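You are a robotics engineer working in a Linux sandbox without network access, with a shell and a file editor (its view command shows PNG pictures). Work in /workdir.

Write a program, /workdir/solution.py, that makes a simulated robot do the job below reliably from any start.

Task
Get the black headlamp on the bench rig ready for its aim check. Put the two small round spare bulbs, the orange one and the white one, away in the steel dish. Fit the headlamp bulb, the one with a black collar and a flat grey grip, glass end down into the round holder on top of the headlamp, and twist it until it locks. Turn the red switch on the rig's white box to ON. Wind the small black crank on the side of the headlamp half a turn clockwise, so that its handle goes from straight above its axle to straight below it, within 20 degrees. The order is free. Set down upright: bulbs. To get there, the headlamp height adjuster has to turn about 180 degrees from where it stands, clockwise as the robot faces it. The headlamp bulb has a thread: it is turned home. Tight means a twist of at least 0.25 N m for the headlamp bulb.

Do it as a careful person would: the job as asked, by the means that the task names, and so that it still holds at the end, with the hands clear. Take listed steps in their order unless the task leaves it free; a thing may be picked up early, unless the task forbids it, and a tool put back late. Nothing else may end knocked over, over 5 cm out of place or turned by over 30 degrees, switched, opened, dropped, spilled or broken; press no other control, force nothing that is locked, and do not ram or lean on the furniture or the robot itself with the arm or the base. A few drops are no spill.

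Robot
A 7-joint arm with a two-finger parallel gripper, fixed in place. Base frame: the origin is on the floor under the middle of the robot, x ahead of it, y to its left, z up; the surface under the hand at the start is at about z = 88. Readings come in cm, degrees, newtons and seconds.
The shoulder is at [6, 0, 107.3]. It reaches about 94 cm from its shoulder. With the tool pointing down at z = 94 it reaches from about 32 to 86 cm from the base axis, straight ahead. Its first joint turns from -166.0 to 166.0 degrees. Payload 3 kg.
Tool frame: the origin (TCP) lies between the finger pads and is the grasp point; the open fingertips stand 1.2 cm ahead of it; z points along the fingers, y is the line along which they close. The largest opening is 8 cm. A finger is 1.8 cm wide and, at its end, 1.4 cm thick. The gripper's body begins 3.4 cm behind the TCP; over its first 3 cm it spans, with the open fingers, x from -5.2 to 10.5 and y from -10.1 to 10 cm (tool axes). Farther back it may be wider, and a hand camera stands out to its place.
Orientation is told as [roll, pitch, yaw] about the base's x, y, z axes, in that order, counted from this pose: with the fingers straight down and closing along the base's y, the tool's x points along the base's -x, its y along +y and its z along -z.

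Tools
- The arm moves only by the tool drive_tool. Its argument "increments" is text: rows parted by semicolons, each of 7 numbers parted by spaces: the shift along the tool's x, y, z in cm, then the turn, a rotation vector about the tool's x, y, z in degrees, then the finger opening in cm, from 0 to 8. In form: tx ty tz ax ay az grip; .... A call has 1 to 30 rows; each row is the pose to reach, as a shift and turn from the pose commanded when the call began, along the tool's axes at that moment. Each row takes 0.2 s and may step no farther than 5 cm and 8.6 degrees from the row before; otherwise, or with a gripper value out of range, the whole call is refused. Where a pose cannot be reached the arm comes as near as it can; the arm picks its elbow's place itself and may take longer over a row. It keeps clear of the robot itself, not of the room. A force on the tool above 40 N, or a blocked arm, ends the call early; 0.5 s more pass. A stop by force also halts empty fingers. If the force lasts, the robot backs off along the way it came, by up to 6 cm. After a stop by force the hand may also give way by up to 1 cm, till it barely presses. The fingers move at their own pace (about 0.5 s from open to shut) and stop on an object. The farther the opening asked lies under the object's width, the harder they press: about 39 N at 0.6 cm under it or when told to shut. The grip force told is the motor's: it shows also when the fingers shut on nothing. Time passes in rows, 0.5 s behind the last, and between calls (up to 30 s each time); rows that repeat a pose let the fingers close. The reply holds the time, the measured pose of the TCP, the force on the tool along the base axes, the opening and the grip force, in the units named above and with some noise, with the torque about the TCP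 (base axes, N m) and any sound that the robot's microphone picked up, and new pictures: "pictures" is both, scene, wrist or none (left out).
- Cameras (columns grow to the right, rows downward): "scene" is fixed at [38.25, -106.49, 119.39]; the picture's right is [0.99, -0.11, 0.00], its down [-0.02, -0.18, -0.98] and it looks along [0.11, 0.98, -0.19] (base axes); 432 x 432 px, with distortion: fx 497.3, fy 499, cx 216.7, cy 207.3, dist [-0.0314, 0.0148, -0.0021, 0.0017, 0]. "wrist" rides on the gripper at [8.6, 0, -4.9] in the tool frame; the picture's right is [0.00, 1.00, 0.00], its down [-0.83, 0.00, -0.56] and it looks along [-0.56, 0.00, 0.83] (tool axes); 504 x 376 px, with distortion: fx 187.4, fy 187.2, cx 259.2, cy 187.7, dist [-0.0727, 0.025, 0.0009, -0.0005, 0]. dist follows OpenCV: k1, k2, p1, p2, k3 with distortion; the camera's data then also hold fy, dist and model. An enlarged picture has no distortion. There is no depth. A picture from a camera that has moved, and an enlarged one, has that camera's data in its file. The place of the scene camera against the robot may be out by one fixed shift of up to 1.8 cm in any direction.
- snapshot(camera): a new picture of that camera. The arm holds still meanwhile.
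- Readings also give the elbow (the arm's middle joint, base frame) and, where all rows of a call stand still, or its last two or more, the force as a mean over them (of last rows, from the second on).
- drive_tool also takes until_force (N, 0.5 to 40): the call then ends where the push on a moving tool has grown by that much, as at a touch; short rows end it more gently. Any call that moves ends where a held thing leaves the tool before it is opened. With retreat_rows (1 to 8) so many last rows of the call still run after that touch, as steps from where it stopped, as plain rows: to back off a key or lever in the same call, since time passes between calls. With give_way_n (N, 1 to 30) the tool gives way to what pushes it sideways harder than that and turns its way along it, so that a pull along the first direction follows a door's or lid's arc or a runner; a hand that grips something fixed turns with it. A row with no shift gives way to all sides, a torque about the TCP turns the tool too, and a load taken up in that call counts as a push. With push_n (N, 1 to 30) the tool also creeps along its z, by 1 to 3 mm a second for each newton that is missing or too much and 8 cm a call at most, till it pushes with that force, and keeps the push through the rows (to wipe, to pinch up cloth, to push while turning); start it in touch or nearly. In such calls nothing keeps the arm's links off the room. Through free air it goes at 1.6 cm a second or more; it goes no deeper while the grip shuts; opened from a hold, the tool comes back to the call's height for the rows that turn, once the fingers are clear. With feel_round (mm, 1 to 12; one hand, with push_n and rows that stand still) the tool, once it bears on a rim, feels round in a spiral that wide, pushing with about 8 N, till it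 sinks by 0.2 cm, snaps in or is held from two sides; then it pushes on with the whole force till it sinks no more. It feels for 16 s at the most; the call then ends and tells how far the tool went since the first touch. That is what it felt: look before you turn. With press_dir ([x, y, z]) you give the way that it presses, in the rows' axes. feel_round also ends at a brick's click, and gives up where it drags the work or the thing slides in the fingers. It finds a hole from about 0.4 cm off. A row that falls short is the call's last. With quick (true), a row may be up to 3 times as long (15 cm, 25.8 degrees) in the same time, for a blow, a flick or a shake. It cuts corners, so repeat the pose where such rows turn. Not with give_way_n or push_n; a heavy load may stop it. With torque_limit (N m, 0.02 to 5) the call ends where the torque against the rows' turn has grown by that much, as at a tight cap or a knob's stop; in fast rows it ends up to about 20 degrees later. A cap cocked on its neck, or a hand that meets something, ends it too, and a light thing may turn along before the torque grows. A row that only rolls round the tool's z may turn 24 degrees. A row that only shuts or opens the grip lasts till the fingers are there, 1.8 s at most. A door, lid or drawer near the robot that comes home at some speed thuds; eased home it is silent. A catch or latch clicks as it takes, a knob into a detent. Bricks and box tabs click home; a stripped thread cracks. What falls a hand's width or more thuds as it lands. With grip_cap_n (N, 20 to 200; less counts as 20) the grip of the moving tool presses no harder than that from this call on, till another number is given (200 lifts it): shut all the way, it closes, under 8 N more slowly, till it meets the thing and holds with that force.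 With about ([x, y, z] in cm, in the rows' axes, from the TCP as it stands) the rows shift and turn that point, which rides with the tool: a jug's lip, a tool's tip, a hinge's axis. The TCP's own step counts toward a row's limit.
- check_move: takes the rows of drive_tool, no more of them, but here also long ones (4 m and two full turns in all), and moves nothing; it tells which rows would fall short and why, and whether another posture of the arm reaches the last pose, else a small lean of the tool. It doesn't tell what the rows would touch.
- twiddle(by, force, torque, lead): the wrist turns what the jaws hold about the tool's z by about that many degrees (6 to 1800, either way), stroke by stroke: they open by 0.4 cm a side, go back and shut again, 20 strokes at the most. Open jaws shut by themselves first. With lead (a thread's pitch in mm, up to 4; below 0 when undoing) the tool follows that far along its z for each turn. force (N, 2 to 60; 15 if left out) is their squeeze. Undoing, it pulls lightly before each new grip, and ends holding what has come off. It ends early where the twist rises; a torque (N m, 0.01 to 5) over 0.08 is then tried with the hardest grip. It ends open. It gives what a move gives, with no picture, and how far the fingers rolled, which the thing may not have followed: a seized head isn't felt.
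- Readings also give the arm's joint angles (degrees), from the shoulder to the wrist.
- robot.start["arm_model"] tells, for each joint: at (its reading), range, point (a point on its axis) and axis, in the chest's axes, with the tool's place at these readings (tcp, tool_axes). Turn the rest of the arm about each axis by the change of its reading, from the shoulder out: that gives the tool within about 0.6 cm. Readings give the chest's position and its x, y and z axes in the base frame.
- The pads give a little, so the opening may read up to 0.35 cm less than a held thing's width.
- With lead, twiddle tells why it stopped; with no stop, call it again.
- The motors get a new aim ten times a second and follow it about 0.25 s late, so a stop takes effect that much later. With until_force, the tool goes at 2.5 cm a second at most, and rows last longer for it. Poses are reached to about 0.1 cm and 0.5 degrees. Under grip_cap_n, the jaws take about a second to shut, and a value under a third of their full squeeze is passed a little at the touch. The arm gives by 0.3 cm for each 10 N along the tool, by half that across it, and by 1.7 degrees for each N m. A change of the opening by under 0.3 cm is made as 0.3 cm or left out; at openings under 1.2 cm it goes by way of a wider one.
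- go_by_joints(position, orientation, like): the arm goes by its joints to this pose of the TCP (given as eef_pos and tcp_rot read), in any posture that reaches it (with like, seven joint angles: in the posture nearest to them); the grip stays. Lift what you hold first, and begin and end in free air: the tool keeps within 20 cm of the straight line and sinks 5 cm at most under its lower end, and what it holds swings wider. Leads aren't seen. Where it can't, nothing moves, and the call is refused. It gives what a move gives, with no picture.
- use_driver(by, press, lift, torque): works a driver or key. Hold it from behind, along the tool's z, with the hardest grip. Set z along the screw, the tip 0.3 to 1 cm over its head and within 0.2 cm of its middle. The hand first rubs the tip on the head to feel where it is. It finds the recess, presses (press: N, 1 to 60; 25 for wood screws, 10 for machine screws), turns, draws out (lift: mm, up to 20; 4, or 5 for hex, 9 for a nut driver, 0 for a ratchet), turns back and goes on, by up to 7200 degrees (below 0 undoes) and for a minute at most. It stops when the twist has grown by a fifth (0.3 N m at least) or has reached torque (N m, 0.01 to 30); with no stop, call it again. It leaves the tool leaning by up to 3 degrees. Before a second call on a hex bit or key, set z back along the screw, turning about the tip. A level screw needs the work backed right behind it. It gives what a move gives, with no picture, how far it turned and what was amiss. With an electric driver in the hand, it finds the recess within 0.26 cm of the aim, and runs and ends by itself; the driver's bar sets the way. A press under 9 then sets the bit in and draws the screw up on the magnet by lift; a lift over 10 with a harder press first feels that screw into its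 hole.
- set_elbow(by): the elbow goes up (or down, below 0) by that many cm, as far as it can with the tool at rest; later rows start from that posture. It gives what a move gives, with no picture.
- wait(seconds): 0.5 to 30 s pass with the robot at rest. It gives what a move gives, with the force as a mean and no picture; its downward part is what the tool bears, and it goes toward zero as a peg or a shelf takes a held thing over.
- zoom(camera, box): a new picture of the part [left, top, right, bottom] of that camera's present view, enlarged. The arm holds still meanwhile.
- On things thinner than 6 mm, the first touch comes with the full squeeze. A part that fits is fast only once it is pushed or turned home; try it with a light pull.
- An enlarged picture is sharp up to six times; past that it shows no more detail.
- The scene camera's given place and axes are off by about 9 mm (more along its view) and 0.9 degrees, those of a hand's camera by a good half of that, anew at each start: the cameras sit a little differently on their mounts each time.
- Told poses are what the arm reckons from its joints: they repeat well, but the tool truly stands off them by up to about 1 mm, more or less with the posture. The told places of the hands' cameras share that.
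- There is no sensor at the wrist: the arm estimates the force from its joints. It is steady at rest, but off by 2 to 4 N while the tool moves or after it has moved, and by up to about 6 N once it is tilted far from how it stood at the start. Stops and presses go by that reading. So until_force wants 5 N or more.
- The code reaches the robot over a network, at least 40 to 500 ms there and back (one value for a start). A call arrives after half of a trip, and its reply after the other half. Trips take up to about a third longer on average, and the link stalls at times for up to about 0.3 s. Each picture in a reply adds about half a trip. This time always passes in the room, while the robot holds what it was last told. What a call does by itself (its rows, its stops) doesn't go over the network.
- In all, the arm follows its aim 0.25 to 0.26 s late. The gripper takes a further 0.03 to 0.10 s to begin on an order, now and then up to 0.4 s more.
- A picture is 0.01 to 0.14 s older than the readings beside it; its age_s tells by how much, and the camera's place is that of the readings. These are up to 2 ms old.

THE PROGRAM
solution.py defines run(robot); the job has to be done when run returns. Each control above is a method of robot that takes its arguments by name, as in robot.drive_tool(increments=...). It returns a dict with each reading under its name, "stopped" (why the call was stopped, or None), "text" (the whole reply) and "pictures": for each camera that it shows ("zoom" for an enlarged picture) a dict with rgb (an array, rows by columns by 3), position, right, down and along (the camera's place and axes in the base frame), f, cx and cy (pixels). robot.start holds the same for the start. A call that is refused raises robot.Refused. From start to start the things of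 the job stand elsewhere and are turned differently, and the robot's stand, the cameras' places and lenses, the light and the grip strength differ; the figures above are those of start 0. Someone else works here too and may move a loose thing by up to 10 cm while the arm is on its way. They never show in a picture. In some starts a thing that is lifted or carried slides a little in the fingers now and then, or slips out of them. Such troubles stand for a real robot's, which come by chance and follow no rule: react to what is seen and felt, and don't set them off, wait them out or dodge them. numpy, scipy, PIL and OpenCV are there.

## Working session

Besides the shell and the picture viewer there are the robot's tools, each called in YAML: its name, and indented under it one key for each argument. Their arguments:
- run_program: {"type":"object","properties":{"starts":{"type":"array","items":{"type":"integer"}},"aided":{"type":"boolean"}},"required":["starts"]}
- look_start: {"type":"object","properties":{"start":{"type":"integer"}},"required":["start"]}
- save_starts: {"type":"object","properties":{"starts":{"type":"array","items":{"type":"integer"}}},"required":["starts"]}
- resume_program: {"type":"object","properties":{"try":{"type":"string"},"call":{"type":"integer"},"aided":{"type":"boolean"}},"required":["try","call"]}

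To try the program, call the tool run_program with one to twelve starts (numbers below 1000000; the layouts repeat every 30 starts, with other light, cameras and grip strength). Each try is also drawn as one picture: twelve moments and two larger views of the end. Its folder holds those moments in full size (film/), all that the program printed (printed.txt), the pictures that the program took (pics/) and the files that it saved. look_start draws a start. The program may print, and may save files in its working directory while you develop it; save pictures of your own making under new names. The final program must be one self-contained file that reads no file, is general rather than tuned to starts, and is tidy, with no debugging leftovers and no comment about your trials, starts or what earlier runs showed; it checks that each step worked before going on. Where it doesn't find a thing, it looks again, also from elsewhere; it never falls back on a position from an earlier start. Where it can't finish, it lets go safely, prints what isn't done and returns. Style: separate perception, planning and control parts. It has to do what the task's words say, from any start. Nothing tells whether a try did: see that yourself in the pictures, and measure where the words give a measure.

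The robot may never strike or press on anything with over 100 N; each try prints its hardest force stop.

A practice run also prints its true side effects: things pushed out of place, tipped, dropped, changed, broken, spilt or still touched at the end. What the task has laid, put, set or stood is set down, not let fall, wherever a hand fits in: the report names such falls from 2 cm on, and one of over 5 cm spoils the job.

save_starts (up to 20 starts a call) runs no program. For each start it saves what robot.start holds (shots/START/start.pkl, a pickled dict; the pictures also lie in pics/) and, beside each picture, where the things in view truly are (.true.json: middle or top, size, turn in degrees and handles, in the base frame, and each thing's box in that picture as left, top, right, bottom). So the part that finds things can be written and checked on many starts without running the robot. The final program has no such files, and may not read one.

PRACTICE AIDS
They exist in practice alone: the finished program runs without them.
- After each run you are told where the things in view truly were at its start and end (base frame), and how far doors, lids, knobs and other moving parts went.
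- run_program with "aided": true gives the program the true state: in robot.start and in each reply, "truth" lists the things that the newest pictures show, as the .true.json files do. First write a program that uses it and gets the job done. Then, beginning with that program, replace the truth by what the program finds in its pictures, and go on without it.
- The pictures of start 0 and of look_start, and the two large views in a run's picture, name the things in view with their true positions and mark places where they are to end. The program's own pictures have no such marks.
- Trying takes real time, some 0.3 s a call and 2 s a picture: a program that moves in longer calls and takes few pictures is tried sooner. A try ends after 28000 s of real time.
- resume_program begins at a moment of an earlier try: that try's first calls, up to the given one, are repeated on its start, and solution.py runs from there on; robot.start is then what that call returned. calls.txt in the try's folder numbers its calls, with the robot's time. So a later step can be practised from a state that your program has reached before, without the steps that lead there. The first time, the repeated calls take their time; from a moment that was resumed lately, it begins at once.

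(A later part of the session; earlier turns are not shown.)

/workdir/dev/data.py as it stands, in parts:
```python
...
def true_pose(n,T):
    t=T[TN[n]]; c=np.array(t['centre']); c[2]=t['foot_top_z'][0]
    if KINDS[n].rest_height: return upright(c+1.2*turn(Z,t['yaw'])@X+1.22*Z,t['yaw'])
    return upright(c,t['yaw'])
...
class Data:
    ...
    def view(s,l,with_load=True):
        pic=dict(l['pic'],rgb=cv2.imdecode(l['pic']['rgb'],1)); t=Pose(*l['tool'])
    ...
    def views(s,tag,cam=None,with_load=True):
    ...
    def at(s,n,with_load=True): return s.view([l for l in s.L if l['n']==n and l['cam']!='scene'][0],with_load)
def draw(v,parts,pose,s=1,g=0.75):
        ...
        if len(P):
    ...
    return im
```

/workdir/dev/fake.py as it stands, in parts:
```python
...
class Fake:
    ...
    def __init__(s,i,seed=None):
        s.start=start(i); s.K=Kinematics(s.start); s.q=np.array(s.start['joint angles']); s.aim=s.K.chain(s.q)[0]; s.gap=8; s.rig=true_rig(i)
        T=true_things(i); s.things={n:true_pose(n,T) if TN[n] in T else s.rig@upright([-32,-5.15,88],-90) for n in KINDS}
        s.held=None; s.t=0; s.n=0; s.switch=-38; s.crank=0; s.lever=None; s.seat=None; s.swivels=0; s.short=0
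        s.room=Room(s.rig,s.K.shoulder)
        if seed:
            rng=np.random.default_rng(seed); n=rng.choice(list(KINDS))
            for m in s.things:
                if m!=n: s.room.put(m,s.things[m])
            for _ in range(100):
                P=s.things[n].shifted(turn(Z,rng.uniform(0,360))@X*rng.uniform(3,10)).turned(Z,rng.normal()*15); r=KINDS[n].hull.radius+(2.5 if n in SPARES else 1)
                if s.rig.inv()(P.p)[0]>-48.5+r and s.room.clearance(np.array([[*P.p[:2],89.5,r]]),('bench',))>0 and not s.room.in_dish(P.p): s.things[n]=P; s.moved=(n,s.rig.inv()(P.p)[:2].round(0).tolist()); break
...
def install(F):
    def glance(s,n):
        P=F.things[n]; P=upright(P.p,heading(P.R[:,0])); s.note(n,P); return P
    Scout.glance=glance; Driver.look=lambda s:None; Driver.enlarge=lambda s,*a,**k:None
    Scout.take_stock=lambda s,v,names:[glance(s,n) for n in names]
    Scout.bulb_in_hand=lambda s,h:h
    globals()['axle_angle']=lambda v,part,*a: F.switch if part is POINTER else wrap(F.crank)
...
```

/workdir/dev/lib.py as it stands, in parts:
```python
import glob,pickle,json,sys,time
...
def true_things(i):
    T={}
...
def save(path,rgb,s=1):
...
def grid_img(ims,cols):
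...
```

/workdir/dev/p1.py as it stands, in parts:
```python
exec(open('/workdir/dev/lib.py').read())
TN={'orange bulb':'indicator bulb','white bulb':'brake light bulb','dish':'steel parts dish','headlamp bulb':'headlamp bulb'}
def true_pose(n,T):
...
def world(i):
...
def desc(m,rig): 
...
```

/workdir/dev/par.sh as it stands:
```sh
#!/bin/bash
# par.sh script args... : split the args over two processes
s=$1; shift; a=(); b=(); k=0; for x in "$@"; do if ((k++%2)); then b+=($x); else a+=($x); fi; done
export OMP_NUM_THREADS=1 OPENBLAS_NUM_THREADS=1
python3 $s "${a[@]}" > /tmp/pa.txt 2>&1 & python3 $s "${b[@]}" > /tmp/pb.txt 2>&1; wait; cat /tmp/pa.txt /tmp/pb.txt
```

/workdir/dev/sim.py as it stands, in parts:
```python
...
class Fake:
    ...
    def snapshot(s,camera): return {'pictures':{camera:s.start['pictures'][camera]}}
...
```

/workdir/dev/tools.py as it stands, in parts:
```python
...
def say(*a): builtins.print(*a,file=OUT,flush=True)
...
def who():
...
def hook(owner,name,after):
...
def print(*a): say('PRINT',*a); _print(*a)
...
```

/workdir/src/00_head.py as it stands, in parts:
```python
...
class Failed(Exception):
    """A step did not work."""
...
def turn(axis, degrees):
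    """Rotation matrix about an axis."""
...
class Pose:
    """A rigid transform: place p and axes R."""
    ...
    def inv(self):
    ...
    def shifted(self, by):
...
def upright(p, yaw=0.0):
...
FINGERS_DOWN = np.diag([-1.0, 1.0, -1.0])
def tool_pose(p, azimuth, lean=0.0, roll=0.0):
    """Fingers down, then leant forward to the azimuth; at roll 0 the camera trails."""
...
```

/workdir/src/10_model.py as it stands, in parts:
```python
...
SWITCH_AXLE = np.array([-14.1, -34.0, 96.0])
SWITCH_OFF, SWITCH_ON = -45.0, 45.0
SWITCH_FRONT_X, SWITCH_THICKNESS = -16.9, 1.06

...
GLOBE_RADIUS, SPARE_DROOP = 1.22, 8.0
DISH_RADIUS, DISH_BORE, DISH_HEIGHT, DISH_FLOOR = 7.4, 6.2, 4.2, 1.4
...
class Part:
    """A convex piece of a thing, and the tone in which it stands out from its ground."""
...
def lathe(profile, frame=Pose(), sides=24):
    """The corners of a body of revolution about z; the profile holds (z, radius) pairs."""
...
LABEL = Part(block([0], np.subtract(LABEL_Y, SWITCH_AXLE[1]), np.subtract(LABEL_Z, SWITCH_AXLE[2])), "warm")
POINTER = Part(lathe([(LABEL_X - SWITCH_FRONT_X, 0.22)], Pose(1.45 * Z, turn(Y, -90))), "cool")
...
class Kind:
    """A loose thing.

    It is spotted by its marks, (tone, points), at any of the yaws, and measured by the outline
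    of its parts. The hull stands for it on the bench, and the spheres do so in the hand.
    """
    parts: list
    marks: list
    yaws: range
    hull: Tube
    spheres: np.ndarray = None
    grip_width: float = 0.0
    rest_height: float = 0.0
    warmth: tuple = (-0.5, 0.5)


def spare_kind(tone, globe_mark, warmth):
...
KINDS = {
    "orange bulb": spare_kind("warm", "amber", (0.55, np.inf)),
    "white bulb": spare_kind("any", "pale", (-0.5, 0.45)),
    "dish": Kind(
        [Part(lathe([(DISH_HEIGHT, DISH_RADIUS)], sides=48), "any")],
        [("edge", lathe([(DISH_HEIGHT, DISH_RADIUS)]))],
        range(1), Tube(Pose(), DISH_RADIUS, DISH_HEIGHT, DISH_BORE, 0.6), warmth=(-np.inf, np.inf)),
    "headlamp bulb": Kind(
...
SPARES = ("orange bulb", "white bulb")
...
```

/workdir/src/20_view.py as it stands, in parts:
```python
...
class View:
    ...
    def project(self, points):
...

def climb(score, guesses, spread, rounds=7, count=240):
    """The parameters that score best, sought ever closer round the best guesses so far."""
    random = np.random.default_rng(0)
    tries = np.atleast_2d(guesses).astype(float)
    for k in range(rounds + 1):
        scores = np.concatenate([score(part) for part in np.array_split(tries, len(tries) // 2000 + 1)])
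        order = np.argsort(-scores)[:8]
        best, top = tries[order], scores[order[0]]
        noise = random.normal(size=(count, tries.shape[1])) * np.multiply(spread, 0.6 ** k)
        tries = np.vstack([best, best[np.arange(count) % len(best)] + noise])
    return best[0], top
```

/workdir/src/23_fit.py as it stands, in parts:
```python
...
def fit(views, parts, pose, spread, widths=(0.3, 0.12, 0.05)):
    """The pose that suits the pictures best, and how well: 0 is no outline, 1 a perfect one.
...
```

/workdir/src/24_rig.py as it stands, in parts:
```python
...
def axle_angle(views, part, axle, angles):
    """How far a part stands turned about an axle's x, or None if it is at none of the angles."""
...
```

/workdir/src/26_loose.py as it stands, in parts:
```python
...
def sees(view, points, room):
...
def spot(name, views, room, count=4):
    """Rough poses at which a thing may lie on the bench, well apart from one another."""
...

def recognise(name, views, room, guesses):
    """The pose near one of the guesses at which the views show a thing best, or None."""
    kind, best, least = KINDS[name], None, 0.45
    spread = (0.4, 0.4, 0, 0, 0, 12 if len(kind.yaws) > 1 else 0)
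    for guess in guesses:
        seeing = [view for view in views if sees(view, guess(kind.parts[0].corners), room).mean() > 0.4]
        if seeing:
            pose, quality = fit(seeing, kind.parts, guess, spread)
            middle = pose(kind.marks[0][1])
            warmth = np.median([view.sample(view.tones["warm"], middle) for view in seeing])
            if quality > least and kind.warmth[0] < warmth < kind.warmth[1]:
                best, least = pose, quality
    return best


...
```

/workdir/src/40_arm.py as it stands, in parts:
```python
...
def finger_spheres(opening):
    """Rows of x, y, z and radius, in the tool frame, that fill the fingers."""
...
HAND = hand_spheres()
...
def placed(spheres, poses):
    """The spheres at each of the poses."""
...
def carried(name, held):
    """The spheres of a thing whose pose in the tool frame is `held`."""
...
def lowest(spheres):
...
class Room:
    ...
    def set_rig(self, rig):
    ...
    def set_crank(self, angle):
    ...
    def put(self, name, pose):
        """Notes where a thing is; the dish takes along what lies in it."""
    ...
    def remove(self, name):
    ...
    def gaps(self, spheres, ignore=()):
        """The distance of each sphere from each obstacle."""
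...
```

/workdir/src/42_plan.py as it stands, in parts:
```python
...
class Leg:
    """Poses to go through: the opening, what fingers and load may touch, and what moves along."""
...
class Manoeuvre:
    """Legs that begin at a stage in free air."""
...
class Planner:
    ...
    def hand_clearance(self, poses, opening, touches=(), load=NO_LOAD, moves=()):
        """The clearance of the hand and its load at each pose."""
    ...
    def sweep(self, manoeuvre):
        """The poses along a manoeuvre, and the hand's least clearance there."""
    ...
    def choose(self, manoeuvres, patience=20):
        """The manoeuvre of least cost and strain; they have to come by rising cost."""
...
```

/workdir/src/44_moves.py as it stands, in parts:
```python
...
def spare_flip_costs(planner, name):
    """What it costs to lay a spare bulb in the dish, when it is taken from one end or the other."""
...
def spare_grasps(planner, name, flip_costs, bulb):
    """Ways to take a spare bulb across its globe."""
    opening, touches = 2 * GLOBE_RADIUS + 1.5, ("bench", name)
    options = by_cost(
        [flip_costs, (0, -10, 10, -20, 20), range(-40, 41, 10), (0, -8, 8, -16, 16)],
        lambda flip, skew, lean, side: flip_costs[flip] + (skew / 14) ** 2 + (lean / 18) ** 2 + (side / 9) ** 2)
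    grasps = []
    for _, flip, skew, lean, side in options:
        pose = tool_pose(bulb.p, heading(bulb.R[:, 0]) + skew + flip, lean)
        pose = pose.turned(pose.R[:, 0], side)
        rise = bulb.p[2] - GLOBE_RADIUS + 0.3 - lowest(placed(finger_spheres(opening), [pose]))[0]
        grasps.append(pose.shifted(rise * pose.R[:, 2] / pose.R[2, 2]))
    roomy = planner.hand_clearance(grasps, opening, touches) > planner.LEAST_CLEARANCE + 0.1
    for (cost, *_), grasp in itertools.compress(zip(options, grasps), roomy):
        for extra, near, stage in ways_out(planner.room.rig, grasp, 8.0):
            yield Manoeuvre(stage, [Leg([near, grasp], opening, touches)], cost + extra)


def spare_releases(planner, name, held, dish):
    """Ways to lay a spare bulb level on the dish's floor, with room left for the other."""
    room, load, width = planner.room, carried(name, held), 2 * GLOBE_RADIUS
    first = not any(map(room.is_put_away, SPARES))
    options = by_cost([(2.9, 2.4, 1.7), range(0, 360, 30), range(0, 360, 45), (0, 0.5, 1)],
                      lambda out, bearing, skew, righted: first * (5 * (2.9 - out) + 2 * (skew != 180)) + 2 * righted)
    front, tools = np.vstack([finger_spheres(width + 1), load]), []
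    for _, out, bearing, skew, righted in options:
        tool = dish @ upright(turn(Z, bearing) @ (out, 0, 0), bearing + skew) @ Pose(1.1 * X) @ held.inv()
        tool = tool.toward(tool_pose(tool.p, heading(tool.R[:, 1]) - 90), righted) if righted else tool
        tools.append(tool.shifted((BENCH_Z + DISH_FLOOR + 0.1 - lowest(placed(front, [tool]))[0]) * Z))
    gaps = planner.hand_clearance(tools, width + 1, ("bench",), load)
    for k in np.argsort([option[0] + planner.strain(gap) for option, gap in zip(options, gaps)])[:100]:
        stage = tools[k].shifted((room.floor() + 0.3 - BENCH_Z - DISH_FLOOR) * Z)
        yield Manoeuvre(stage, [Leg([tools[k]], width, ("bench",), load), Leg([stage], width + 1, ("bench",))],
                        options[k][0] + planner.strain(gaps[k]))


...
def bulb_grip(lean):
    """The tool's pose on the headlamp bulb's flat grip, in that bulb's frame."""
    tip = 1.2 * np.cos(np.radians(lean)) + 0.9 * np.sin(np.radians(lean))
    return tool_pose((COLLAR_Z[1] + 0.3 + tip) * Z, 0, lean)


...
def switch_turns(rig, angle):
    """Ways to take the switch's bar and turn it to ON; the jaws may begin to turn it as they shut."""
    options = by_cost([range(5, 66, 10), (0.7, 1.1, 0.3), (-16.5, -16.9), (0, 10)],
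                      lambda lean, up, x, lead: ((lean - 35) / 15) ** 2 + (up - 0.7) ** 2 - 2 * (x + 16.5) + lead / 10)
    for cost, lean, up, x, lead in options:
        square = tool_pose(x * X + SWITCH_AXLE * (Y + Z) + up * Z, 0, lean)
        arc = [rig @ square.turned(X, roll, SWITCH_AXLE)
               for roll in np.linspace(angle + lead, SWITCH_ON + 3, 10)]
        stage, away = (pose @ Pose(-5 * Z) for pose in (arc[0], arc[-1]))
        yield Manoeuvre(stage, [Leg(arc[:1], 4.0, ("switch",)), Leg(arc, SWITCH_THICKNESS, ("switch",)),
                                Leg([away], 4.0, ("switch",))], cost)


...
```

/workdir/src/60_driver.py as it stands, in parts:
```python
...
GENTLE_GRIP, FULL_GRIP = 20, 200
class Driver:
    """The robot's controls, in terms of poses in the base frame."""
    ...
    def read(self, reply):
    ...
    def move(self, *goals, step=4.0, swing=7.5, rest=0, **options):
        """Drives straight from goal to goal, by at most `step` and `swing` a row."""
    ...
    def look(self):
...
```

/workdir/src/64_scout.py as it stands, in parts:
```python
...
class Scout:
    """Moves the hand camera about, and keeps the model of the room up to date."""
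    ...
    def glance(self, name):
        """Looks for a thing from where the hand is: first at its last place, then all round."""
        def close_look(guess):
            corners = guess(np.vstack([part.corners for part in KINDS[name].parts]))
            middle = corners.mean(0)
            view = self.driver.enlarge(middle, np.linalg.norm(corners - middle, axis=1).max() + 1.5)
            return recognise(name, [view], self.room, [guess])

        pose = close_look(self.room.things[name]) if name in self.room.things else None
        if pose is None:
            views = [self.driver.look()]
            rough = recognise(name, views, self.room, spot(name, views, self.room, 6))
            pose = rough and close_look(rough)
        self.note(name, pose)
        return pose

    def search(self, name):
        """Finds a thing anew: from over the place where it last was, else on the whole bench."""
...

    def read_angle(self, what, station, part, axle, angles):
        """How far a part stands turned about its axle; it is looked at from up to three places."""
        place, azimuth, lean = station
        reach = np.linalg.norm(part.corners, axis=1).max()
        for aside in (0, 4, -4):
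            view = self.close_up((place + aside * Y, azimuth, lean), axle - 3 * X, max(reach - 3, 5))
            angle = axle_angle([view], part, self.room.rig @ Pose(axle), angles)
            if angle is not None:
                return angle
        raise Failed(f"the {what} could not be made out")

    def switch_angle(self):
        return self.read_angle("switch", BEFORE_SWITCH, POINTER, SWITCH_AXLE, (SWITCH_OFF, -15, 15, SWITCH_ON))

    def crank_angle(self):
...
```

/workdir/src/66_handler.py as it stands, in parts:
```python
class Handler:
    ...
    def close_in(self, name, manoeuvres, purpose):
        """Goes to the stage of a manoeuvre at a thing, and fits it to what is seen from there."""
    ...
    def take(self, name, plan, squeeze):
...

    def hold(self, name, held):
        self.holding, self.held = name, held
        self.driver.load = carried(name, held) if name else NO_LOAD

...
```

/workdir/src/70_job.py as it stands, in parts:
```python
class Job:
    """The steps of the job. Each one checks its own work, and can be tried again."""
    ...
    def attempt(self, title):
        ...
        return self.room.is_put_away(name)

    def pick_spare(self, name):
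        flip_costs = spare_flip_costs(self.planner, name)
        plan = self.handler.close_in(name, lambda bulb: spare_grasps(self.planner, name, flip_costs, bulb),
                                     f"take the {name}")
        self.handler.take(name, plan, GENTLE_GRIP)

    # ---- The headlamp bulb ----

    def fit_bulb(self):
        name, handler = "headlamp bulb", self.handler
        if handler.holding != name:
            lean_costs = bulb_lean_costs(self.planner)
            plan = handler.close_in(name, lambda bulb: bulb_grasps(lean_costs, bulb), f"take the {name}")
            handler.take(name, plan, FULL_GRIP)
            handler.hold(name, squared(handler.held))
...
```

```bash
cd /workdir && cat > /tmp/v.py <<'E'
exec(open('/workdir/dev/data.py').read())
D=Data('016_start0')
vs=D.views('glance',cam='zoom'); print([(v.n,v.tag[-40:]) for v in vs])
ims=[]
for v in vs:
    if 'lies_in' in v.tag or 'put_away/close_in' in v.tag:
        ims.append(draw(v,KINDS['dish'].parts,true_pose('dish',v.truth),0.6))
sw=D.views('switch_angle')
ims=ims[:4]+[draw(v,[POINTER],D.rig@Pose(SWITCH_AXLE,turn(X,a)),0.6) for v,a in zip(sw,(-45,45))]
save('/tmp/a.png',grid_img(ims,3)); print(ims[0].shape)
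E
python3 /tmp/v.py
```

```text
[(40, '_bulb/close_in/glance/close_look/enlarge'), (71, 'spare/close_in/glance/close_look/enlarge'), (81, '_away/close_in/glance/close_look/enlarge'), (86, 'in_dish/search/glance/close_look/enlarge'), (87, 'y/lies_in_dish/glance/close_look/enlarge'), (92, 'spare/close_in/glance/close_look/enlarge'), (102, '_away/close_in/glance/close_look/enlarge'), (165, 'in_dish/search/glance/close_look/enlarge'), (167, 'in_dish/search/glance/close_look/enlarge'), (190, 'y/lies_in_dish/glance/close_look/enlarge'), (196, 'in_dish/search/glance/close_look/enlarge'), (198, 'in_dish/search/glance/close_look/enlarge'), (220, 'y/lies_in_dish/glance/close_look/enlarge')]
(226, 302, 3)
```

View /tmp/a.png

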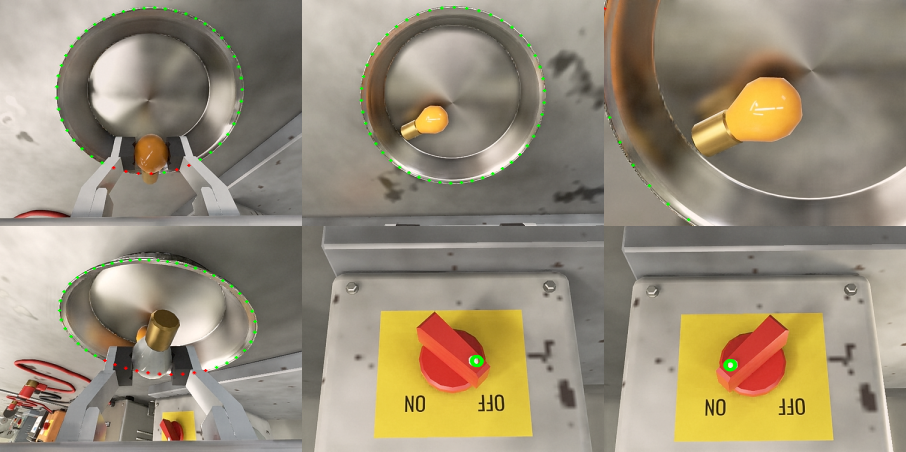

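```bash
cd /workdir && ls runs | tr '\n' ' '; cat > /tmp/v.py <<'E'
exec(open('/workdir/dev/data.py').read())
D=Data('016_start0')
v=D.at(86); P=true_pose('dish',v.truth)
im=cv2.resize(v.rgb,None,fx=2,fy=2,interpolation=cv2.INTER_CUBIC)
v2=D.at(102); im2=cv2.resize(v2.rgb,None,fx=2,fy=2,interpolation=cv2.INTER_CUBIC)
for vv,i in ((v,im),(v2,im2)):
  for (z,r),c in (((4.2,7.4),(0,255,0)),((4.2,6.8),(255,0,0)),((1.4,6.0),(0,0,255))):
    for uv in (vv.project(P(lathe([(z,r)],sides=16)))+.5)*2-.5: cv2.circle(i,tuple(np.round(uv).astype(int).tolist()),2,c,-1)
save('/tmp/a.png',np.vstack([im[:640,150:850],im2[60:460,150:850]]))
E
python3 /tmp/v.py
```

```text
003_start0 004_start11 005_start11 006_start0 006_start1 006_start13 007_start7 008_start0 008_start1 008_start12 008_start15 008_start17 008_start21 008_start25 008_start26 008_start28 008_start5 008_start7 008_start9 009_start0 009_start11 009_start2 009_start5 010_start0 010_start11 010_start5 011_start0 012_start5 013_start2 014_start0 014_start33 014_start34 014_start36 014_start38 014_start39 015_start0 016_start0 
```

View /tmp/a.png

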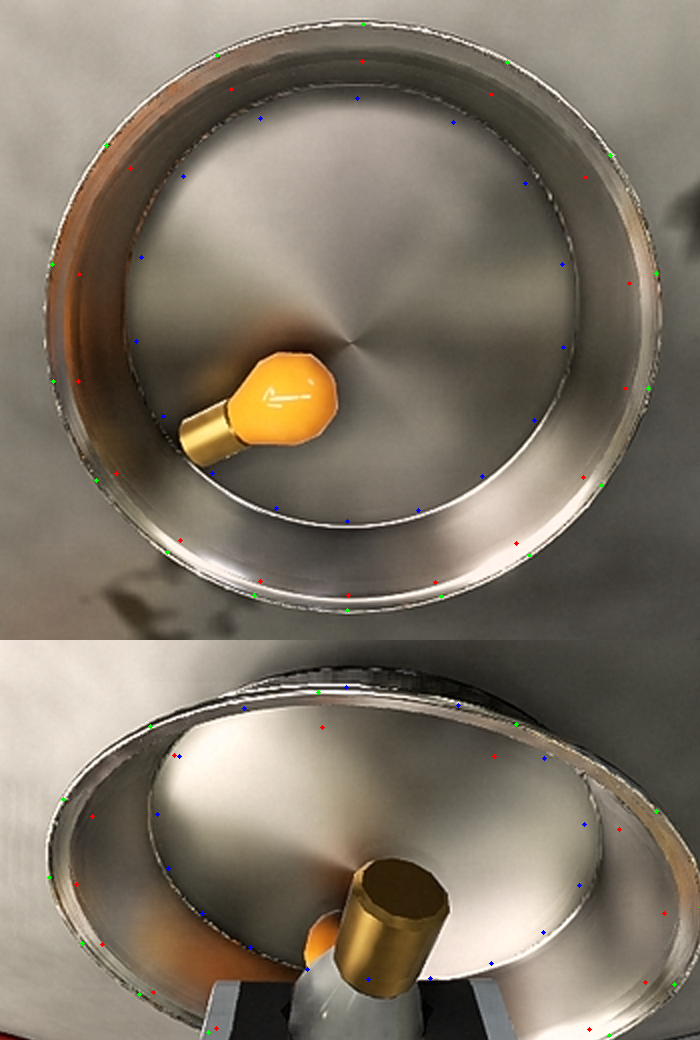

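```bash
cd /workdir && cat > /tmp/v.py <<'E'
exec(open('/workdir/dev/data.py').read())
rim=lambda r,t,w=1:Part(lathe([(DISH_HEIGHT,r)],sides=48),t,w,False); flo=lambda t:Part(lathe([(1.3,6.25)],sides=48),t,0.5,False)
V={'A':([rim(7.4,'any')],(0.3,0.12,0.05)),'A2':([rim(7.4,'any')],(0.3,0.12)),'B':([rim(7.55,'edge')],(0.3,0.15)),'B2':([rim(7.5,'edge')],(0.3,0.15,0.1)),'C':([rim(7.4,'any'),flo('any')],(0.3,0.12,0.05))}
res={k:([],[],[]) for k in V}; rng=np.random.default_rng(0)
for run in ['014_start0','014_start33','014_start34','014_start36','014_start38','014_start39','015_start0','016_start0']:
    D=Data(run); P=true_pose('dish',true_things(D.i))
    vs=[v for v in D.views('glance',cam='zoom') if sees(v,P(KINDS['dish'].parts[0].corners),D.room).mean()>0.6]
    sets=[[v] for v in vs[:5]]+[[v for v in D.views('set_up/survey') if sees(v,P(KINDS['dish'].parts[0].corners),D.room).mean()>0.4]]
    for s in sets:
        for k,(parts,w) in V.items():
            p,q=fit(s,parts,P.shifted([.3,-.2,0]),(0.4,0.4,0,0,0,0),w); res[k][0].append(q); res[k][2].append(np.linalg.norm(p.p-P.p))
            for _ in range(2): res[k][1].append(fit(s,parts,P.shifted(turn(Z,rng.uniform(0,360))@X*rng.uniform(2,5)),(0.4,0.4,0,0,0,0),w)[1])
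for k,(t,f,e) in res.items(): print(k,len(t),'true',np.percentile(t,[0,10,50]),'false',np.percentile(f,[50,90,100]),'err',np.percentile(e,[50,100]))
E
timeout 550 python3 /tmp/v.py
```

```text
Traceback (most recent call last):
  File "/tmp/v.py", line 6, in <module>
    D=Data(run); P=true_pose('dish',true_things(D.i))
  File "<string>", line 13, in __init__
FileNotFoundError: [Errno 2] No such file or directory: '/workdir/runs/014_start0/log.pkl'
```

```bash
cd /workdir && ls runs/*/log.pkl | tr '\n' ' '; sed -i "s/for run in \[.*\]:/for run in ['009_start0','009_start11','009_start2','009_start5','010_start0','010_start11','010_start5','015_start0','016_start0']:/" /tmp/v.py; timeout 550 python3 /tmp/v.py
```

```text
runs/003_start0/log.pkl runs/004_start11/log.pkl runs/006_start0/log.pkl runs/006_start1/log.pkl runs/006_start13/log.pkl runs/007_start7/log.pkl runs/008_start0/log.pkl runs/008_start1/log.pkl runs/008_start12/log.pkl runs/008_start15/log.pkl runs/008_start17/log.pkl runs/008_start21/log.pkl runs/008_start25/log.pkl runs/008_start26/log.pkl runs/008_start28/log.pkl runs/008_start5/log.pkl runs/008_start7/log.pkl runs/008_start9/log.pkl runs/009_start0/log.pkl runs/009_start11/log.pkl runs/009_start2/log.pkl runs/009_start5/log.pkl runs/010_start0/log.pkl runs/010_start11/log.pkl runs/010_start5/log.pkl runs/011_start0/log.pkl runs/012_start5/log.pkl runs/013_start2/log.pkl runs/015_start0/log.pkl runs/016_start0/log.pkl A 21 true [0.39 0.46 0.55] false [0.27 0.6  0.62] err [0.13 0.36]
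A2 21 true [0.47 0.48 0.56] false [0.3  0.43 0.56] err [0.14 0.3 ]
B 21 true [0.12 0.23 0.51] false [0.06 0.16 0.56] err [0.12 0.6 ]
B2 21 true [0.11 0.18 0.49] false [0.07 0.14 0.18] err [0.17 0.68]
C 21 true [0.43 0.46 0.52] false [0.28 0.57 0.57] err [0.12 0.25]
```

```bash
cd /workdir && python3 - <<'E'
p='src/10_model.py'; s=open(p).read()
s=s.replace('''        [Part(lathe([(DISH_HEIGHT, DISH_RADIUS)], sides=48), "any")],
''','''        [Part(lathe([(DISH_HEIGHT, DISH_RADIUS)], sides=48), "any", solid=False),
         Part(lathe([(DISH_FLOOR - 0.1, DISH_BORE)], sides=48), "any", 0.5, solid=False)],
''')
s=s.replace("DISH_BORE, 0.6), warmth=(-np.inf, np.inf)),","DISH_BORE, 0.6), warmth=(-np.inf, np.inf), least_fit=0.38),")
s=s.replace("    warmth: tuple = (-0.5, 0.5)\n","    warmth: tuple = (-0.5, 0.5)\n    least_fit: float = 0.45\n")
open(p,'w').write(s)
p='src/26_loose.py'; s=open(p).read()
s=s.replace("def recognise(name, views, room, guesses):","def recognise(name, views, room, guesses, doubt=0.0):")
s=s.replace("    kind, best, least = KINDS[name], None, 0.45\n","    kind, best, least = KINDS[name], None, KINDS[name].least_fit + doubt\n")
open(p,'w').write(s)
p='src/64_scout.py'; s=open(p).read()
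s=s.replace("def close_look(guess):","def close_look(guess, doubt=0.0):").replace("return recognise(name, [view], self.room, [guess])","return recognise(name, [view], self.room, [guess], doubt)")
s=s.replace('''        pose = close_look(self.room.things[name]) if name in self.room.things else None
        if pose is None:
            views = [self.driver.look()]
            rough = recognise(name, views, self.room, spot(name, views, self.room, 6))
''','''        known = [self.room.things[name]] if name in self.room.things else []
        pose = close_look(*known, doubt=0.07) if known else None
        if pose is None:
            views = [self.driver.look()]
            rough = recognise(name, views, self.room, known + spot(name, views, self.room, 6), -0.05)
''')
s=s.replace("def read_angle(self, what, station, part, axle, angles):","def read_angle(self, what, station, part, axle, angles, dial=None):")
s=s.replace('''            angle = axle_angle([view], part, self.room.rig @ Pose(axle), angles)
''','''            frame = self.room.rig @ Pose(axle)
            if dial:
                frame, _ = fit([view], [dial], frame, (0, 0.3, 0.3, 0, 0, 0))
            angle = axle_angle([view], part, frame, angles)
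''')
s=s.replace('''POINTER, SWITCH_AXLE, (SWITCH_OFF, -15, 15, SWITCH_ON))''','''POINTER, SWITCH_AXLE,
                               (SWITCH_OFF, -15, 15, SWITCH_ON), LABEL)''')
open(p,'w').write(s)
p='src/44_moves.py'; s=open(p).read()
s=s.replace("(-16.5, -16.9), (0, 10)],","(-16.5, -16.9), (5, 15)],")
open(p,'w').write(s)
p='dev/fake.py'; s=open(p).read()
s=s.replace("s.switch=-38;","s.switch=-44;").replace("    Scout.bulb_in_hand=","    globals()['fit']=lambda v,p,f,*a:(f,1)\n    Scout.bulb_in_hand=")
open(p,'w').write(s)
E
cat > /tmp/v.py <<'E'
exec(open('/workdir/dev/data.py').read())
for run in ['015_start0','016_start0']:
    D=Data(run)
    for l in D.L:
        if 'switch_angle' in l['tag']:
            v=D.view(l); f=Pose(*l['rig'])@Pose(SWITCH_AXLE); g,q=fit([v],[LABEL],f,(0,.3,.3,0,0,0)); print(f.inv()(g.p),q,[round(axle_angle([v],POINTER,x,(-45,45))) for x in (f,g)])
E
python3 /tmp/v.py; cat dev/k3.py dev/k4.py
```

```text
[ 0.   -0.03 -0.05] 0.7293365185077374 [-38, -37]
[ 0.   -0.06 -0.04] 0.727817388681265 [41, 39]
[-0.   -0.11 -0.  ] 0.724896137530987 [-35, -36]
[-0.   -0.06 -0.01] 0.7263340583214393 [41, 39]
exec(open('/workdir/dev/lib.py').read())
from scipy.optimize import differential_evolution
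FX={"bench": ((-48.5, -200, 0), (10, 200, 88)),"wall": ((9, -200, 0), (40, 200, 300)),
    "rig plate": ((-16.1, -41.5, 80), (10, 11.1, 89.9)),"white box": ((-14.2, -41, 80), (10, -27, 108.5)),
    "headlamp": ((-12, -11, 92.3), (7, 7.0, 105)),"holder":((-2.2,-2.2,100),(2.2,2.2,107.7)),"hub":((-15,-2.3,97.7),(-12,0.3,103.8)),"handle":((-22,-2.1,101.7),(-12,0.1,103.9)),
    "blue plate": ((-20, 19.3, 80), (10, 100, 90.4)),"blue box": ((-19, 19.7, 80), (10, 100, 118)),
    "blue controls": ((-22.3, 21, 93.5), (-18, 100, 110.5))}
LO=np.array([v[0] for v in FX.values()],float); HI=np.array([v[1] for v in FX.values()],float)
def hand(op):
    H=hand_spheres(op); H=H[~np.all(np.isclose(H[:,:3],[9.3,0,-6.0]),1)]
    C=np.array([9.25,0,-6.5])+np.array(list(itertools.product([-.9,.9],repeat=3)))@turn(Y,34).T
    ex=[(x,-6.5,-12.7,1.9) for x in(-2,2)]+[(x,-7.7,-12.2,1.4) for x in(-2.2,0,2.2)]
    return np.vstack([H,np.column_stack([C,np.full(8,.35)]),ex])
def gaps(R,p,H):
    c=np.einsum('mij,nj->mni',R,H[:,:3])+p[:,None]
    b=np.maximum(LO[:,None,None]-c,c-HI[:,None,None]); d=np.linalg.norm(np.maximum(b,0),axis=-1)+np.minimum(b.max(-1),0)-H[:,3]
    d[0,:,:24]+=0.8
    return d
def Rs(az,lean,side):
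    return Rotation.from_euler('ZYX',np.column_stack([az,-lean,side]),degrees=True).as_matrix()@FINGERS_DOWN
def search(target,op,box,azr):
    H=hand(op)
    def mk(v):
        R=Rs(*v[:3]); return R,target-np.einsum('mij,jm->mi',R,v[3:6])
    def f(v): return -gaps(*mk(v),H).min((0,2))
    r=differential_evolution(f,[azr,(-85,85),(-30,30),*box],vectorized=True,updating='deferred',popsize=15,maxiter=60,seed=1,polish=False,tol=1e-4)
    d=gaps(*mk(r.x[:,None]),H)[:,0]; o=np.argsort(d.min(1))[:3]
    return round(-r.fun,2),r.x.round(1),[(list(FX)[k],H[d[k].argmin(),:3].round(0).tolist()) for k in o]
if __name__=='__main__':
  for i in [5,7,25,1,0,17]:
    rig=true_rig(i); t=true_things(i)['brake light bulb']; u=turn(Z,t['yaw'])@X; g=rig.inv()(np.array(t['centre'])+1.2*u); g[2]=89.25
    print(i,g,int(wrap(t['yaw']-heading(rig.R[:,0]))))
    for azr in [(-45,45),(45,135),(-135,-45),(135,225)]:
        for op,ym in [(3.6,.3),(8,2.5)]:
            r=search(g,op,[(-.45,.45),(-ym,ym),(-.2,.8)],azr)
            if r[0]>-1.5: print('  grasp',op,*r)
exec(open('/workdir/dev/k3.py').read().split("if __name__")[0])
for i in [7,25]:
    rig=true_rig(i); t=true_things(i)['brake light bulb']; u=rig.R.T@turn(Z,t['yaw'])@X; g=rig.inv()(np.array(t['centre']))+1.2*u; g[2]=89.25
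    print(i,g,u)
    for name,tg in [('behind45',g+[.9,0,.9]),('top',g+[0,0,1.25]),('neck',g-1.8*u+[.8,0,0]),('base',g-3*u+[.75,0,-.3]),('basetop',g-3*u+[0,0,.3])]:
      for azr in [(45,135)]:
        for op,yb in [(8,(-4.01,-4)),(8,(-5.4,-4)),(0,(-1,1))]:
            r=search(tg,op,[(-.7,.7),yb,(1.1,1.2)],azr)
            if r[0]>-1.5: print(' ',name,op,*r)
```

```bash
cd /workdir && python3 - <<'E'
p='src/64_scout.py'; s=open(p).read()
s=s.replace("axle, angles, dial=None):","axle, angles):")
s=s.replace('''            frame = self.room.rig @ Pose(axle)
            if dial:
                frame, _ = fit([view], [dial], frame, (0, 0.3, 0.3, 0, 0, 0))
            angle = axle_angle([view], part, frame, angles)
''','''            angle = axle_angle([view], part, self.room.rig @ Pose(axle), angles)
''')
s=s.replace('''POINTER, SWITCH_AXLE,
                               (SWITCH_OFF, -15, 15, SWITCH_ON), LABEL)''','''POINTER, SWITCH_AXLE, (SWITCH_OFF, -15, 15, SWITCH_ON))''')
open(p,'w').write(s)
E
cat > /tmp/v.py <<'E'
exec(open('/workdir/dev/data.py').read())
for run in ['015_start0','016_start0']:
    D=Data(run)
    for l in D.L:
        if 'switch_angle' in l['tag']:
            v=D.view(l); f=Pose(*l['rig'])@Pose(SWITCH_AXLE); out=[]
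            for d in (2.8,2.7,2.6,2.5):
                for r in (1.3,1.45,):
                    P=Part(lathe([(d, 0.22)], Pose(r * Z, turn(Y, -90))), "cool"); out.append(round(axle_angle([v],P,f,(-45,45))))
            print(out)
E
python3 /tmp/v.py
```

```text
[-38, -38, -38, -39, -40, -40, -41, -41]
[42, 41, 43, 42, 44, 42, 46, 45]
[-34, -35, -37, -35, -35, -37, -37, -38]
[40, 41, 42, 41, 43, 42, 44, 43]
```

```bash
cd /workdir && sed -i 's/SWITCH_FRONT_X, SWITCH_THICKNESS = -16.9, 1.06/SWITCH_FRONT_X, SWITCH_THICKNESS = -16.6, 1.06/' src/10_model.py && sed -i 's/(-16.5, -16.9), (5, 15)\]/(-16.5, -16.9), (0, 10)]/' src/44_moves.py && cat > dev/k5.py <<'E'
exec(open('/workdir/dev/p1.py').read().split("if __name__")[0])
from scipy.optimize import differential_evolution
K,rig,T,room,pl=world(25); room.set_rig(Pose()); room.set_crank(180)
for n in list(room.things): room.remove(n)
for n in ('robot','mast','mast head'): room.tubes.pop(n)
F=finger_spheres(8)
def clear(R,p):
    out=[]
    for S,bonus in ((HAND,0),(F,0.25)):
        c=np.einsum('mij,nj->mni',R,S[:,:3])+p[:,None]; g=room.gaps(np.dstack([c,np.broadcast_to(S[:,3],c.shape[:2])]))
        g['bench']=g['bench']+bonus; out.append(np.array([v.min(-1) for v in g.values()]))
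    return np.minimum(*out),list(g)
def mk(v,y,h):
    R=Rotation.from_euler('ZYX',np.column_stack([v[0],-v[1],v[2]]),degrees=True).as_matrix()@FINGERS_DOWN
    return R,np.column_stack([v[3],0*v[3]+y,0*v[3]+88+h])-R@np.array([0,-4,1.2])
for y in (12.3,14,16,17.5):
  for h in (0.5,1.0,1.5,2.0,2.4):
    def f(v): return -v[3]+30*np.maximum(0.35-clear(*mk(v,y,h))[0].min(0),0)
    r=differential_evolution(f,[(40,130),(-30,45),(-30,30),(-16,0)],vectorized=True,updating='deferred',popsize=15,maxiter=40,seed=1,polish=False,tol=1e-3)
    g,names=clear(*mk(r.x[:,None],y,h)); print(y,h,r.x.round(1),[names[k] for k in np.where(g[:,0]<0.5)[0]],g.min().round(2))
E
timeout 500 python3 dev/k5.py
```

```text
12.3 0.5 [ 94.   -4.4  -1.8 -10.2] ['bench', 'rig plate', 'headlamp', 'blue box'] 0.35
12.3 1.0 [88.1 -3.2 -4.9 -8.9] ['bench', 'rig plate', 'headlamp', 'blue box'] 0.35
12.3 1.5 [86.5 -2.8 -8.5 -8.3] ['bench', 'rig plate', 'headlamp', 'blue box'] 0.35
12.3 2.0 [ 78.2   3.3 -11.4  -6.7] ['bench', 'rig plate', 'headlamp', 'blue box'] 0.36
12.3 2.4 [ 77.3   5.  -13.6  -6.3] ['bench', 'headlamp', 'blue box'] 0.35
14 0.5 [87.9  8.5 -1.1 -9.2] ['bench', 'headlamp', 'blue box'] 0.36
14 1.0 [87.1 10.1 -4.4 -8.7] ['bench', 'headlamp', 'blue box'] 0.37
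14 1.5 [87.6 10.2 -7.1 -8.5] ['headlamp', 'blue box'] 0.35
14 2.0 [ 88.5   9.6 -11.   -8.3] ['bench', 'headlamp', 'blue box'] 0.35
14 2.4 [ 88.9   9.7 -13.3  -8.2] ['bench', 'headlamp', 'blue box'] 0.35
16 0.5 [ 98.8  20.2  -1.1 -13.2] ['bench', 'headlamp', 'blue box'] 0.35
16 1.0 [101.   19.6  -4.5 -12.3] ['bench', 'headlamp', 'blue box'] 0.36
16 1.5 [101.   19.5  -7.2 -11.4] ['bench', 'headlamp', 'blue box'] 0.35
16 2.0 [102.6  18.7 -10.9 -11.1] ['bench', 'headlamp', 'blue box'] 0.37
16 2.4 [102.2  18.7 -11.3 -10.9] ['headlamp', 'blue box'] 0.35
17.5 0.5 [ 94.3  32.7  -1.1 -16. ] ['bench', 'headlamp', 'blue box'] 0.24
17.5 1.0 [113.8  25.4  -4.3 -14.9] ['bench', 'rig plate', 'headlamp', 'blue plate', 'blue box'] 0.28
17.5 1.5 [112.9  26.   -7.6 -14. ] ['bench', 'rig plate', 'headlamp', 'blue box'] 0.36
17.5 2.0 [111.1  26.9 -11.4 -12.7] ['bench', 'rig plate', 'headlamp', 'blue box'] 0.35
17.5 2.4 [112.2  25.8 -14.2 -12.7] ['bench', 'headlamp', 'blue box'] 0.36
```

```bash
cd /workdir && python3 - <<'E'
p='src/44_moves.py'; s=open(p).read()
s=s.replace('''        [flip_costs, (0, -10, 10, -20, 20), range(-40, 41, 10), (0, -8, 8, -16, 16)],''','''        [flip_costs, (0, -10, 10, -20, 20), range(-40, 41, 10), (0, -6, 6, -11, 11)],''')
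s=s.replace('''    roomy = planner.hand_clearance(grasps, opening, touches) > planner.LEAST_CLEARANCE + 0.1
    for (cost, *_), grasp in itertools.compress(zip(options, grasps), roomy):
''','''    roomy = planner.hand_clearance(grasps, opening, touches) > planner.LEAST_CLEARANCE + 0.1
    deep = np.array([grasp.inv()(bulb.p)[2] < 0.95 for grasp in grasps])
    for (cost, *_), grasp in itertools.compress(zip(options, grasps), roomy & deep):
''')
s=s.replace('''def spare_releases(''','''def rise_over(spheres, others):
    """How far each set of spheres has to rise to rest on the others."""
    apart = spheres[..., None, :] - others
    reach = (spheres[..., None, 3] + others[:, 3]) ** 2 - apart[..., 0] ** 2 - apart[..., 1] ** 2
    return np.where(reach > 0, np.sqrt(np.abs(reach)) - apart[..., 2], -5.0).max((-1, -2))


def spare_rakes(planner, name, bulb):
    """Ways to draw a spare bulb out of a corner with one fingertip, hooked behind it if it can be."""
    rig, body, touches = planner.room.rig, carried(name, bulb), ("bench", name)
    out = -rig.R[:, 0]

    def hooks(tries):
        poses = [Pose(bulb.p + rig.R @ (x, y, 0), rig.R @ tool_pose(bulb.p, azimuth, lean).R @ turn(X, side))
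                 for x, y, azimuth, lean, side in tries]
        fingers = placed(finger_spheres(8), poses)
        rises = [rise_over(fingers + np.append(pull * out, 0), body) for pull in np.arange(0, 2.5, 0.4)]
        rise = np.maximum(rises[0], bulb.p[2] - GLOBE_RADIUS + 0.3 - lowest(fingers))
        return [pose.shifted(up * Z) for pose, up in zip(poses, rise)], np.max(rises[1:], 0) - rise

    def merit(tries):
        poses, bites = hooks(tries)
        spare = planner.hand_clearance(poses, 8, touches) - planner.LEAST_CLEARANCE - 0.1
        return np.minimum(bites, 1.0) + np.minimum(10 * spare, 0.5 * np.minimum(spare, 1.0))

    guesses = list(itertools.product((-5, -4, -3), (-1.5, 0, 1.5), range(-90, 121, 15), (0, 12, 24), (-8, 0, 8)))
    (hook,), (bite,) = hooks([climb(merit, guesses, (0.8, 0.8, 10, 6, 5), 12, 200, 0.78)[0]])
    for cost, pull in enumerate((8, 5, 3) if bite > -0.3 else ()):
        above, end = hook.shifted((bulb.p[2] + GLOBE_RADIUS + 1.8 - hook.p[2]) * Z), hook.shifted(pull * out)
        yield Manoeuvre(above.shifted(7 * out + 5 * Z),
                        [Leg([above.shifted(4 * out), above], 8, touches),
                         Leg([hook, end], 8, touches), Leg([end.shifted(4 * Z)], 8, touches)], cost)


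def spare_releases(''')
open(p,'w').write(s)
p='src/20_view.py'; s=open(p).read()
s=s.replace("rounds=7, count=240):","rounds=7, count=240, shrink=0.6):").replace("0.6 ** k","shrink ** k")
open(p,'w').write(s)
E
cat > /tmp/s.py <<'E'
exec(open('/workdir/dev/p1.py').read().split("if __name__")[0])
for i in map(int,sys.argv[1:]):
    K,rig,T,room,pl=world(i); room.put('headlamp bulb',rig@upright((0,0,105.2))); n='white bulb'; b=room.things[n]; room.remove('orange bulb')
    m=pl.choose(spare_grasps(pl,n,{0:0,180:0},b)); print(i,'grasp',desc(m,rig),m and '%.2f'%m.legs[0].poses[-1].inv()(b.p)[2],end=' ')
    for cr in (0,180):
      if m is None or m.cost>4:
        room.set_crank(cr); t=time.time(); ms=list(spare_rakes(pl,n,b)); r=pl.choose(ms)
        if ms:
            h=ms[0].legs[1].poses[0]; H=rig.inv()@h; f=placed(finger_spheres(8),[h])[0]; bite=max(rise_over(f+np.append(-u*rig.R[:,0],0),carried(n,b)) for u in np.arange(.4,2.5,.4))
            print('\n   rake',r and 'c%.1f cl%.2f'%(r.cost,r.clearance),'bite %.2f'%bite,'tip',H([0,-4,1.2])-rig.inv()(b.p),Rotation.from_matrix(H.R@FINGERS_DOWN).as_euler('ZYX',degrees=True).round(0),'%.1fs'%(time.time()-t),[round(pl.sweep(x)[1],2) for x in ms],end='')
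    print()
E
timeout 550 dev/par.sh /tmp/s.py 0 1 5 7 8 9 11 16 17 25
```

```text
0 grasp NONE None 
   rake c1.4 cl1.43 bite 1.42 tip [ 1.3  -0.14 -0.02] [111.  -9.   4.] 1.0s [np.float64(1.43), np.float64(1.43), np.float64(1.43)]
   rake c1.1 cl1.31 bite 1.26 tip [1.22 0.51 0.08] [112. -14.  -5.] 1.0s [np.float64(1.31), np.float64(1.28), np.float64(1.28)]
5 grasp NONE None 
   rake c0.0 cl1.40 bite 1.00 tip [ 1.35 -2.94 -0.5 ] [102. -14.   0.] 0.9s [np.float64(1.4), np.float64(1.4), np.float64(1.4)]
   rake c0.0 cl1.40 bite 1.00 tip [ 1.35 -2.94 -0.5 ] [102. -14.   0.] 0.9s [np.float64(1.4), np.float64(1.4), np.float64(1.4)]
8 grasp c9.2 cl1.2 l40 a-176 0.89 
   rake c0.0 cl2.91 bite 1.04 tip [ 1.   -1.01 -0.1 ] [ 90. -24.   0.] 0.9s [np.float64(2.91), np.float64(2.91), np.float64(2.91)]
   rake c0.0 cl2.51 bite 1.04 tip [ 1.   -1.01 -0.1 ] [ 90. -24.   0.] 0.9s [np.float64(2.51), np.float64(2.51), np.float64(2.51)]
11 grasp c1.7 cl1.2 l11 a97 0.71 
17 grasp NONE None 
   rake c0.9 cl1.14 bite 1.32 tip [1.08 0.42 0.02] [107.  -5.   3.] 0.9s [np.float64(1.14), np.float64(1.14), np.float64(1.14)]
   rake c0.7 cl1.21 bite 1.00 tip [0.94 0.4  0.37] [107.  -4.   5.] 0.9s [np.float64(1.21), np.float64(1.21), np.float64(1.21)]
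1 grasp NONE None 
   rake c1.4 cl0.95 bite 1.02 tip [ 1.17 -0.31  0.18] [90. -3. -6.] 0.9s [np.float64(0.95), np.float64(0.95), np.float64(0.95)]
   rake c1.4 cl0.95 bite 1.02 tip [ 1.17 -0.31  0.18] [90. -3. -6.] 0.9s [np.float64(0.95), np.float64(0.95), np.float64(0.95)]
7 grasp NONE None 
   rake c6.0 cl0.42 bite -0.07 tip [-0.8  -1.79  0.35] [100. -17.  -7.] 1.0s [np.float64(0.42), np.float64(0.42), np.float64(0.42)]
   rake c6.0 cl0.42 bite -0.07 tip [-0.8  -1.79  0.35] [100. -17.  -7.] 1.0s [np.float64(0.42), np.float64(0.42), np.float64(0.42)]
9 grasp c2.5 cl1.2 l20 a-21 0.77 
16 grasp NONE None 
   rake c0.0 cl2.84 bite 1.10 tip [ 0.64 -1.28 -0.52] [ 60. -24.   8.] 0.9s [np.float64(2.84), np.float64(2.84), np.float64(2.84)]
   rake c0.0 cl2.84 bite 1.10 tip [ 0.64 -1.28 -0.52] [ 60. -24.   8.] 0.9s [np.float64(2.84), np.float64(2.84), np.float64(2.84)]
25 grasp NONE None 
   rake c6.1 cl0.42 bite 0.33 tip [ 0.61 -0.11  0.83] [ 79.  -2. -10.] 1.0s [np.float64(0.42), np.float64(0.42), np.float64(0.42)]
   rake c6.1 cl0.42 bite 0.33 tip [ 0.61 -0.11  0.83] [ 79.  -2. -10.] 1.0s [np.float64(0.42), np.float64(0.42), np.float64(0.42)]
```

```bash
cd /workdir && python3 - <<'E'
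p='src/66_handler.py'; s=open(p).read()
s=s.replace('''    def hold(self, name, held):''','''    def rake(self, name, plan):
        """Sets a fingertip down behind or on a thing, and draws the thing along with it."""
        driver, (hook, end) = self.driver, plan.legs[1].poses
        self.reach(plan)
        driver.move(hook.shifted(-0.1 * Z), step=0.2, until_force=6)
        driver.move(end.shifted((driver.pose.p[2] - 0.1 - end.p[2]) * Z), step=0.3, until_force=15)
        self.room.put(name, self.room.things[name].shifted((driver.pose.p - hook.p) * (X + Y)))
        driver.move(driver.aim.shifted(4 * Z), step=1.0)

    def hold(self, name, held):''')
open(p,'w').write(s)
p='src/70_job.py'; s=open(p).read()
i=s.index('    def pick_spare'); j=s.index('    # ---- The headlamp bulb')
s=s[:i]+'''    def pick_spare(self, name):
        """Takes a spare bulb, after drawing it out of its corner if the hand has no room there."""
        handler, planner = self.handler, self.planner
        grasps = functools.partial(spare_grasps, planner, name, spare_flip_costs(planner, name))
        rakes = functools.partial(spare_rakes, planner, name)
        for _ in range(self.TRIES):
            try:
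                return handler.take(name, handler.close_in(name, grasps, f"take the {name}"), GENTLE_GRIP)
            except Cramped:
                handler.rake(name, handler.close_in(name, rakes, f"draw the {name} out"))
                self.scout.search(name)
        raise Failed(f"the {name} stays in its corner")

'''+s[j:]
open(p,'w').write(s)
E
cat > dev/only.py <<'E'
def _only(r,s,*a): s.steps={k:v for k,v in s.steps.items() if 'white' in k}; s.ROUNDS=1; s.TRIES=2
hook(Job,'__init__',_only)
SPARES_=SPARES
def _co(s): return [t for t in s.steps if not s.attempt(t)]
Job.carry_out=_co
_drive=Driver.drive
def drive(s,rows,opening=None,**o):
    if who().endswith('rake') and len(rows)>6:
        for k in range(0,len(rows),6):
            ok=_drive(s,rows[k:k+6],opening,**o); s.robot.snapshot(camera='wrist'); t=TRUTH['brake light bulb']
            say('   BULB',G['room'].rig.inv()(true_pose('white bulb').p),'yaw',t['yaw'],'tilt',t['tilt'],t['foot_top_z'])
            if not ok: return False
        return True
    return _drive(s,rows,opening,**o)
Driver.drive=drive
E
dev/mk.sh dev/only.py
```

```text
unknown names: set()
Nothing is done: drive_tool was refused ('smoke').
```

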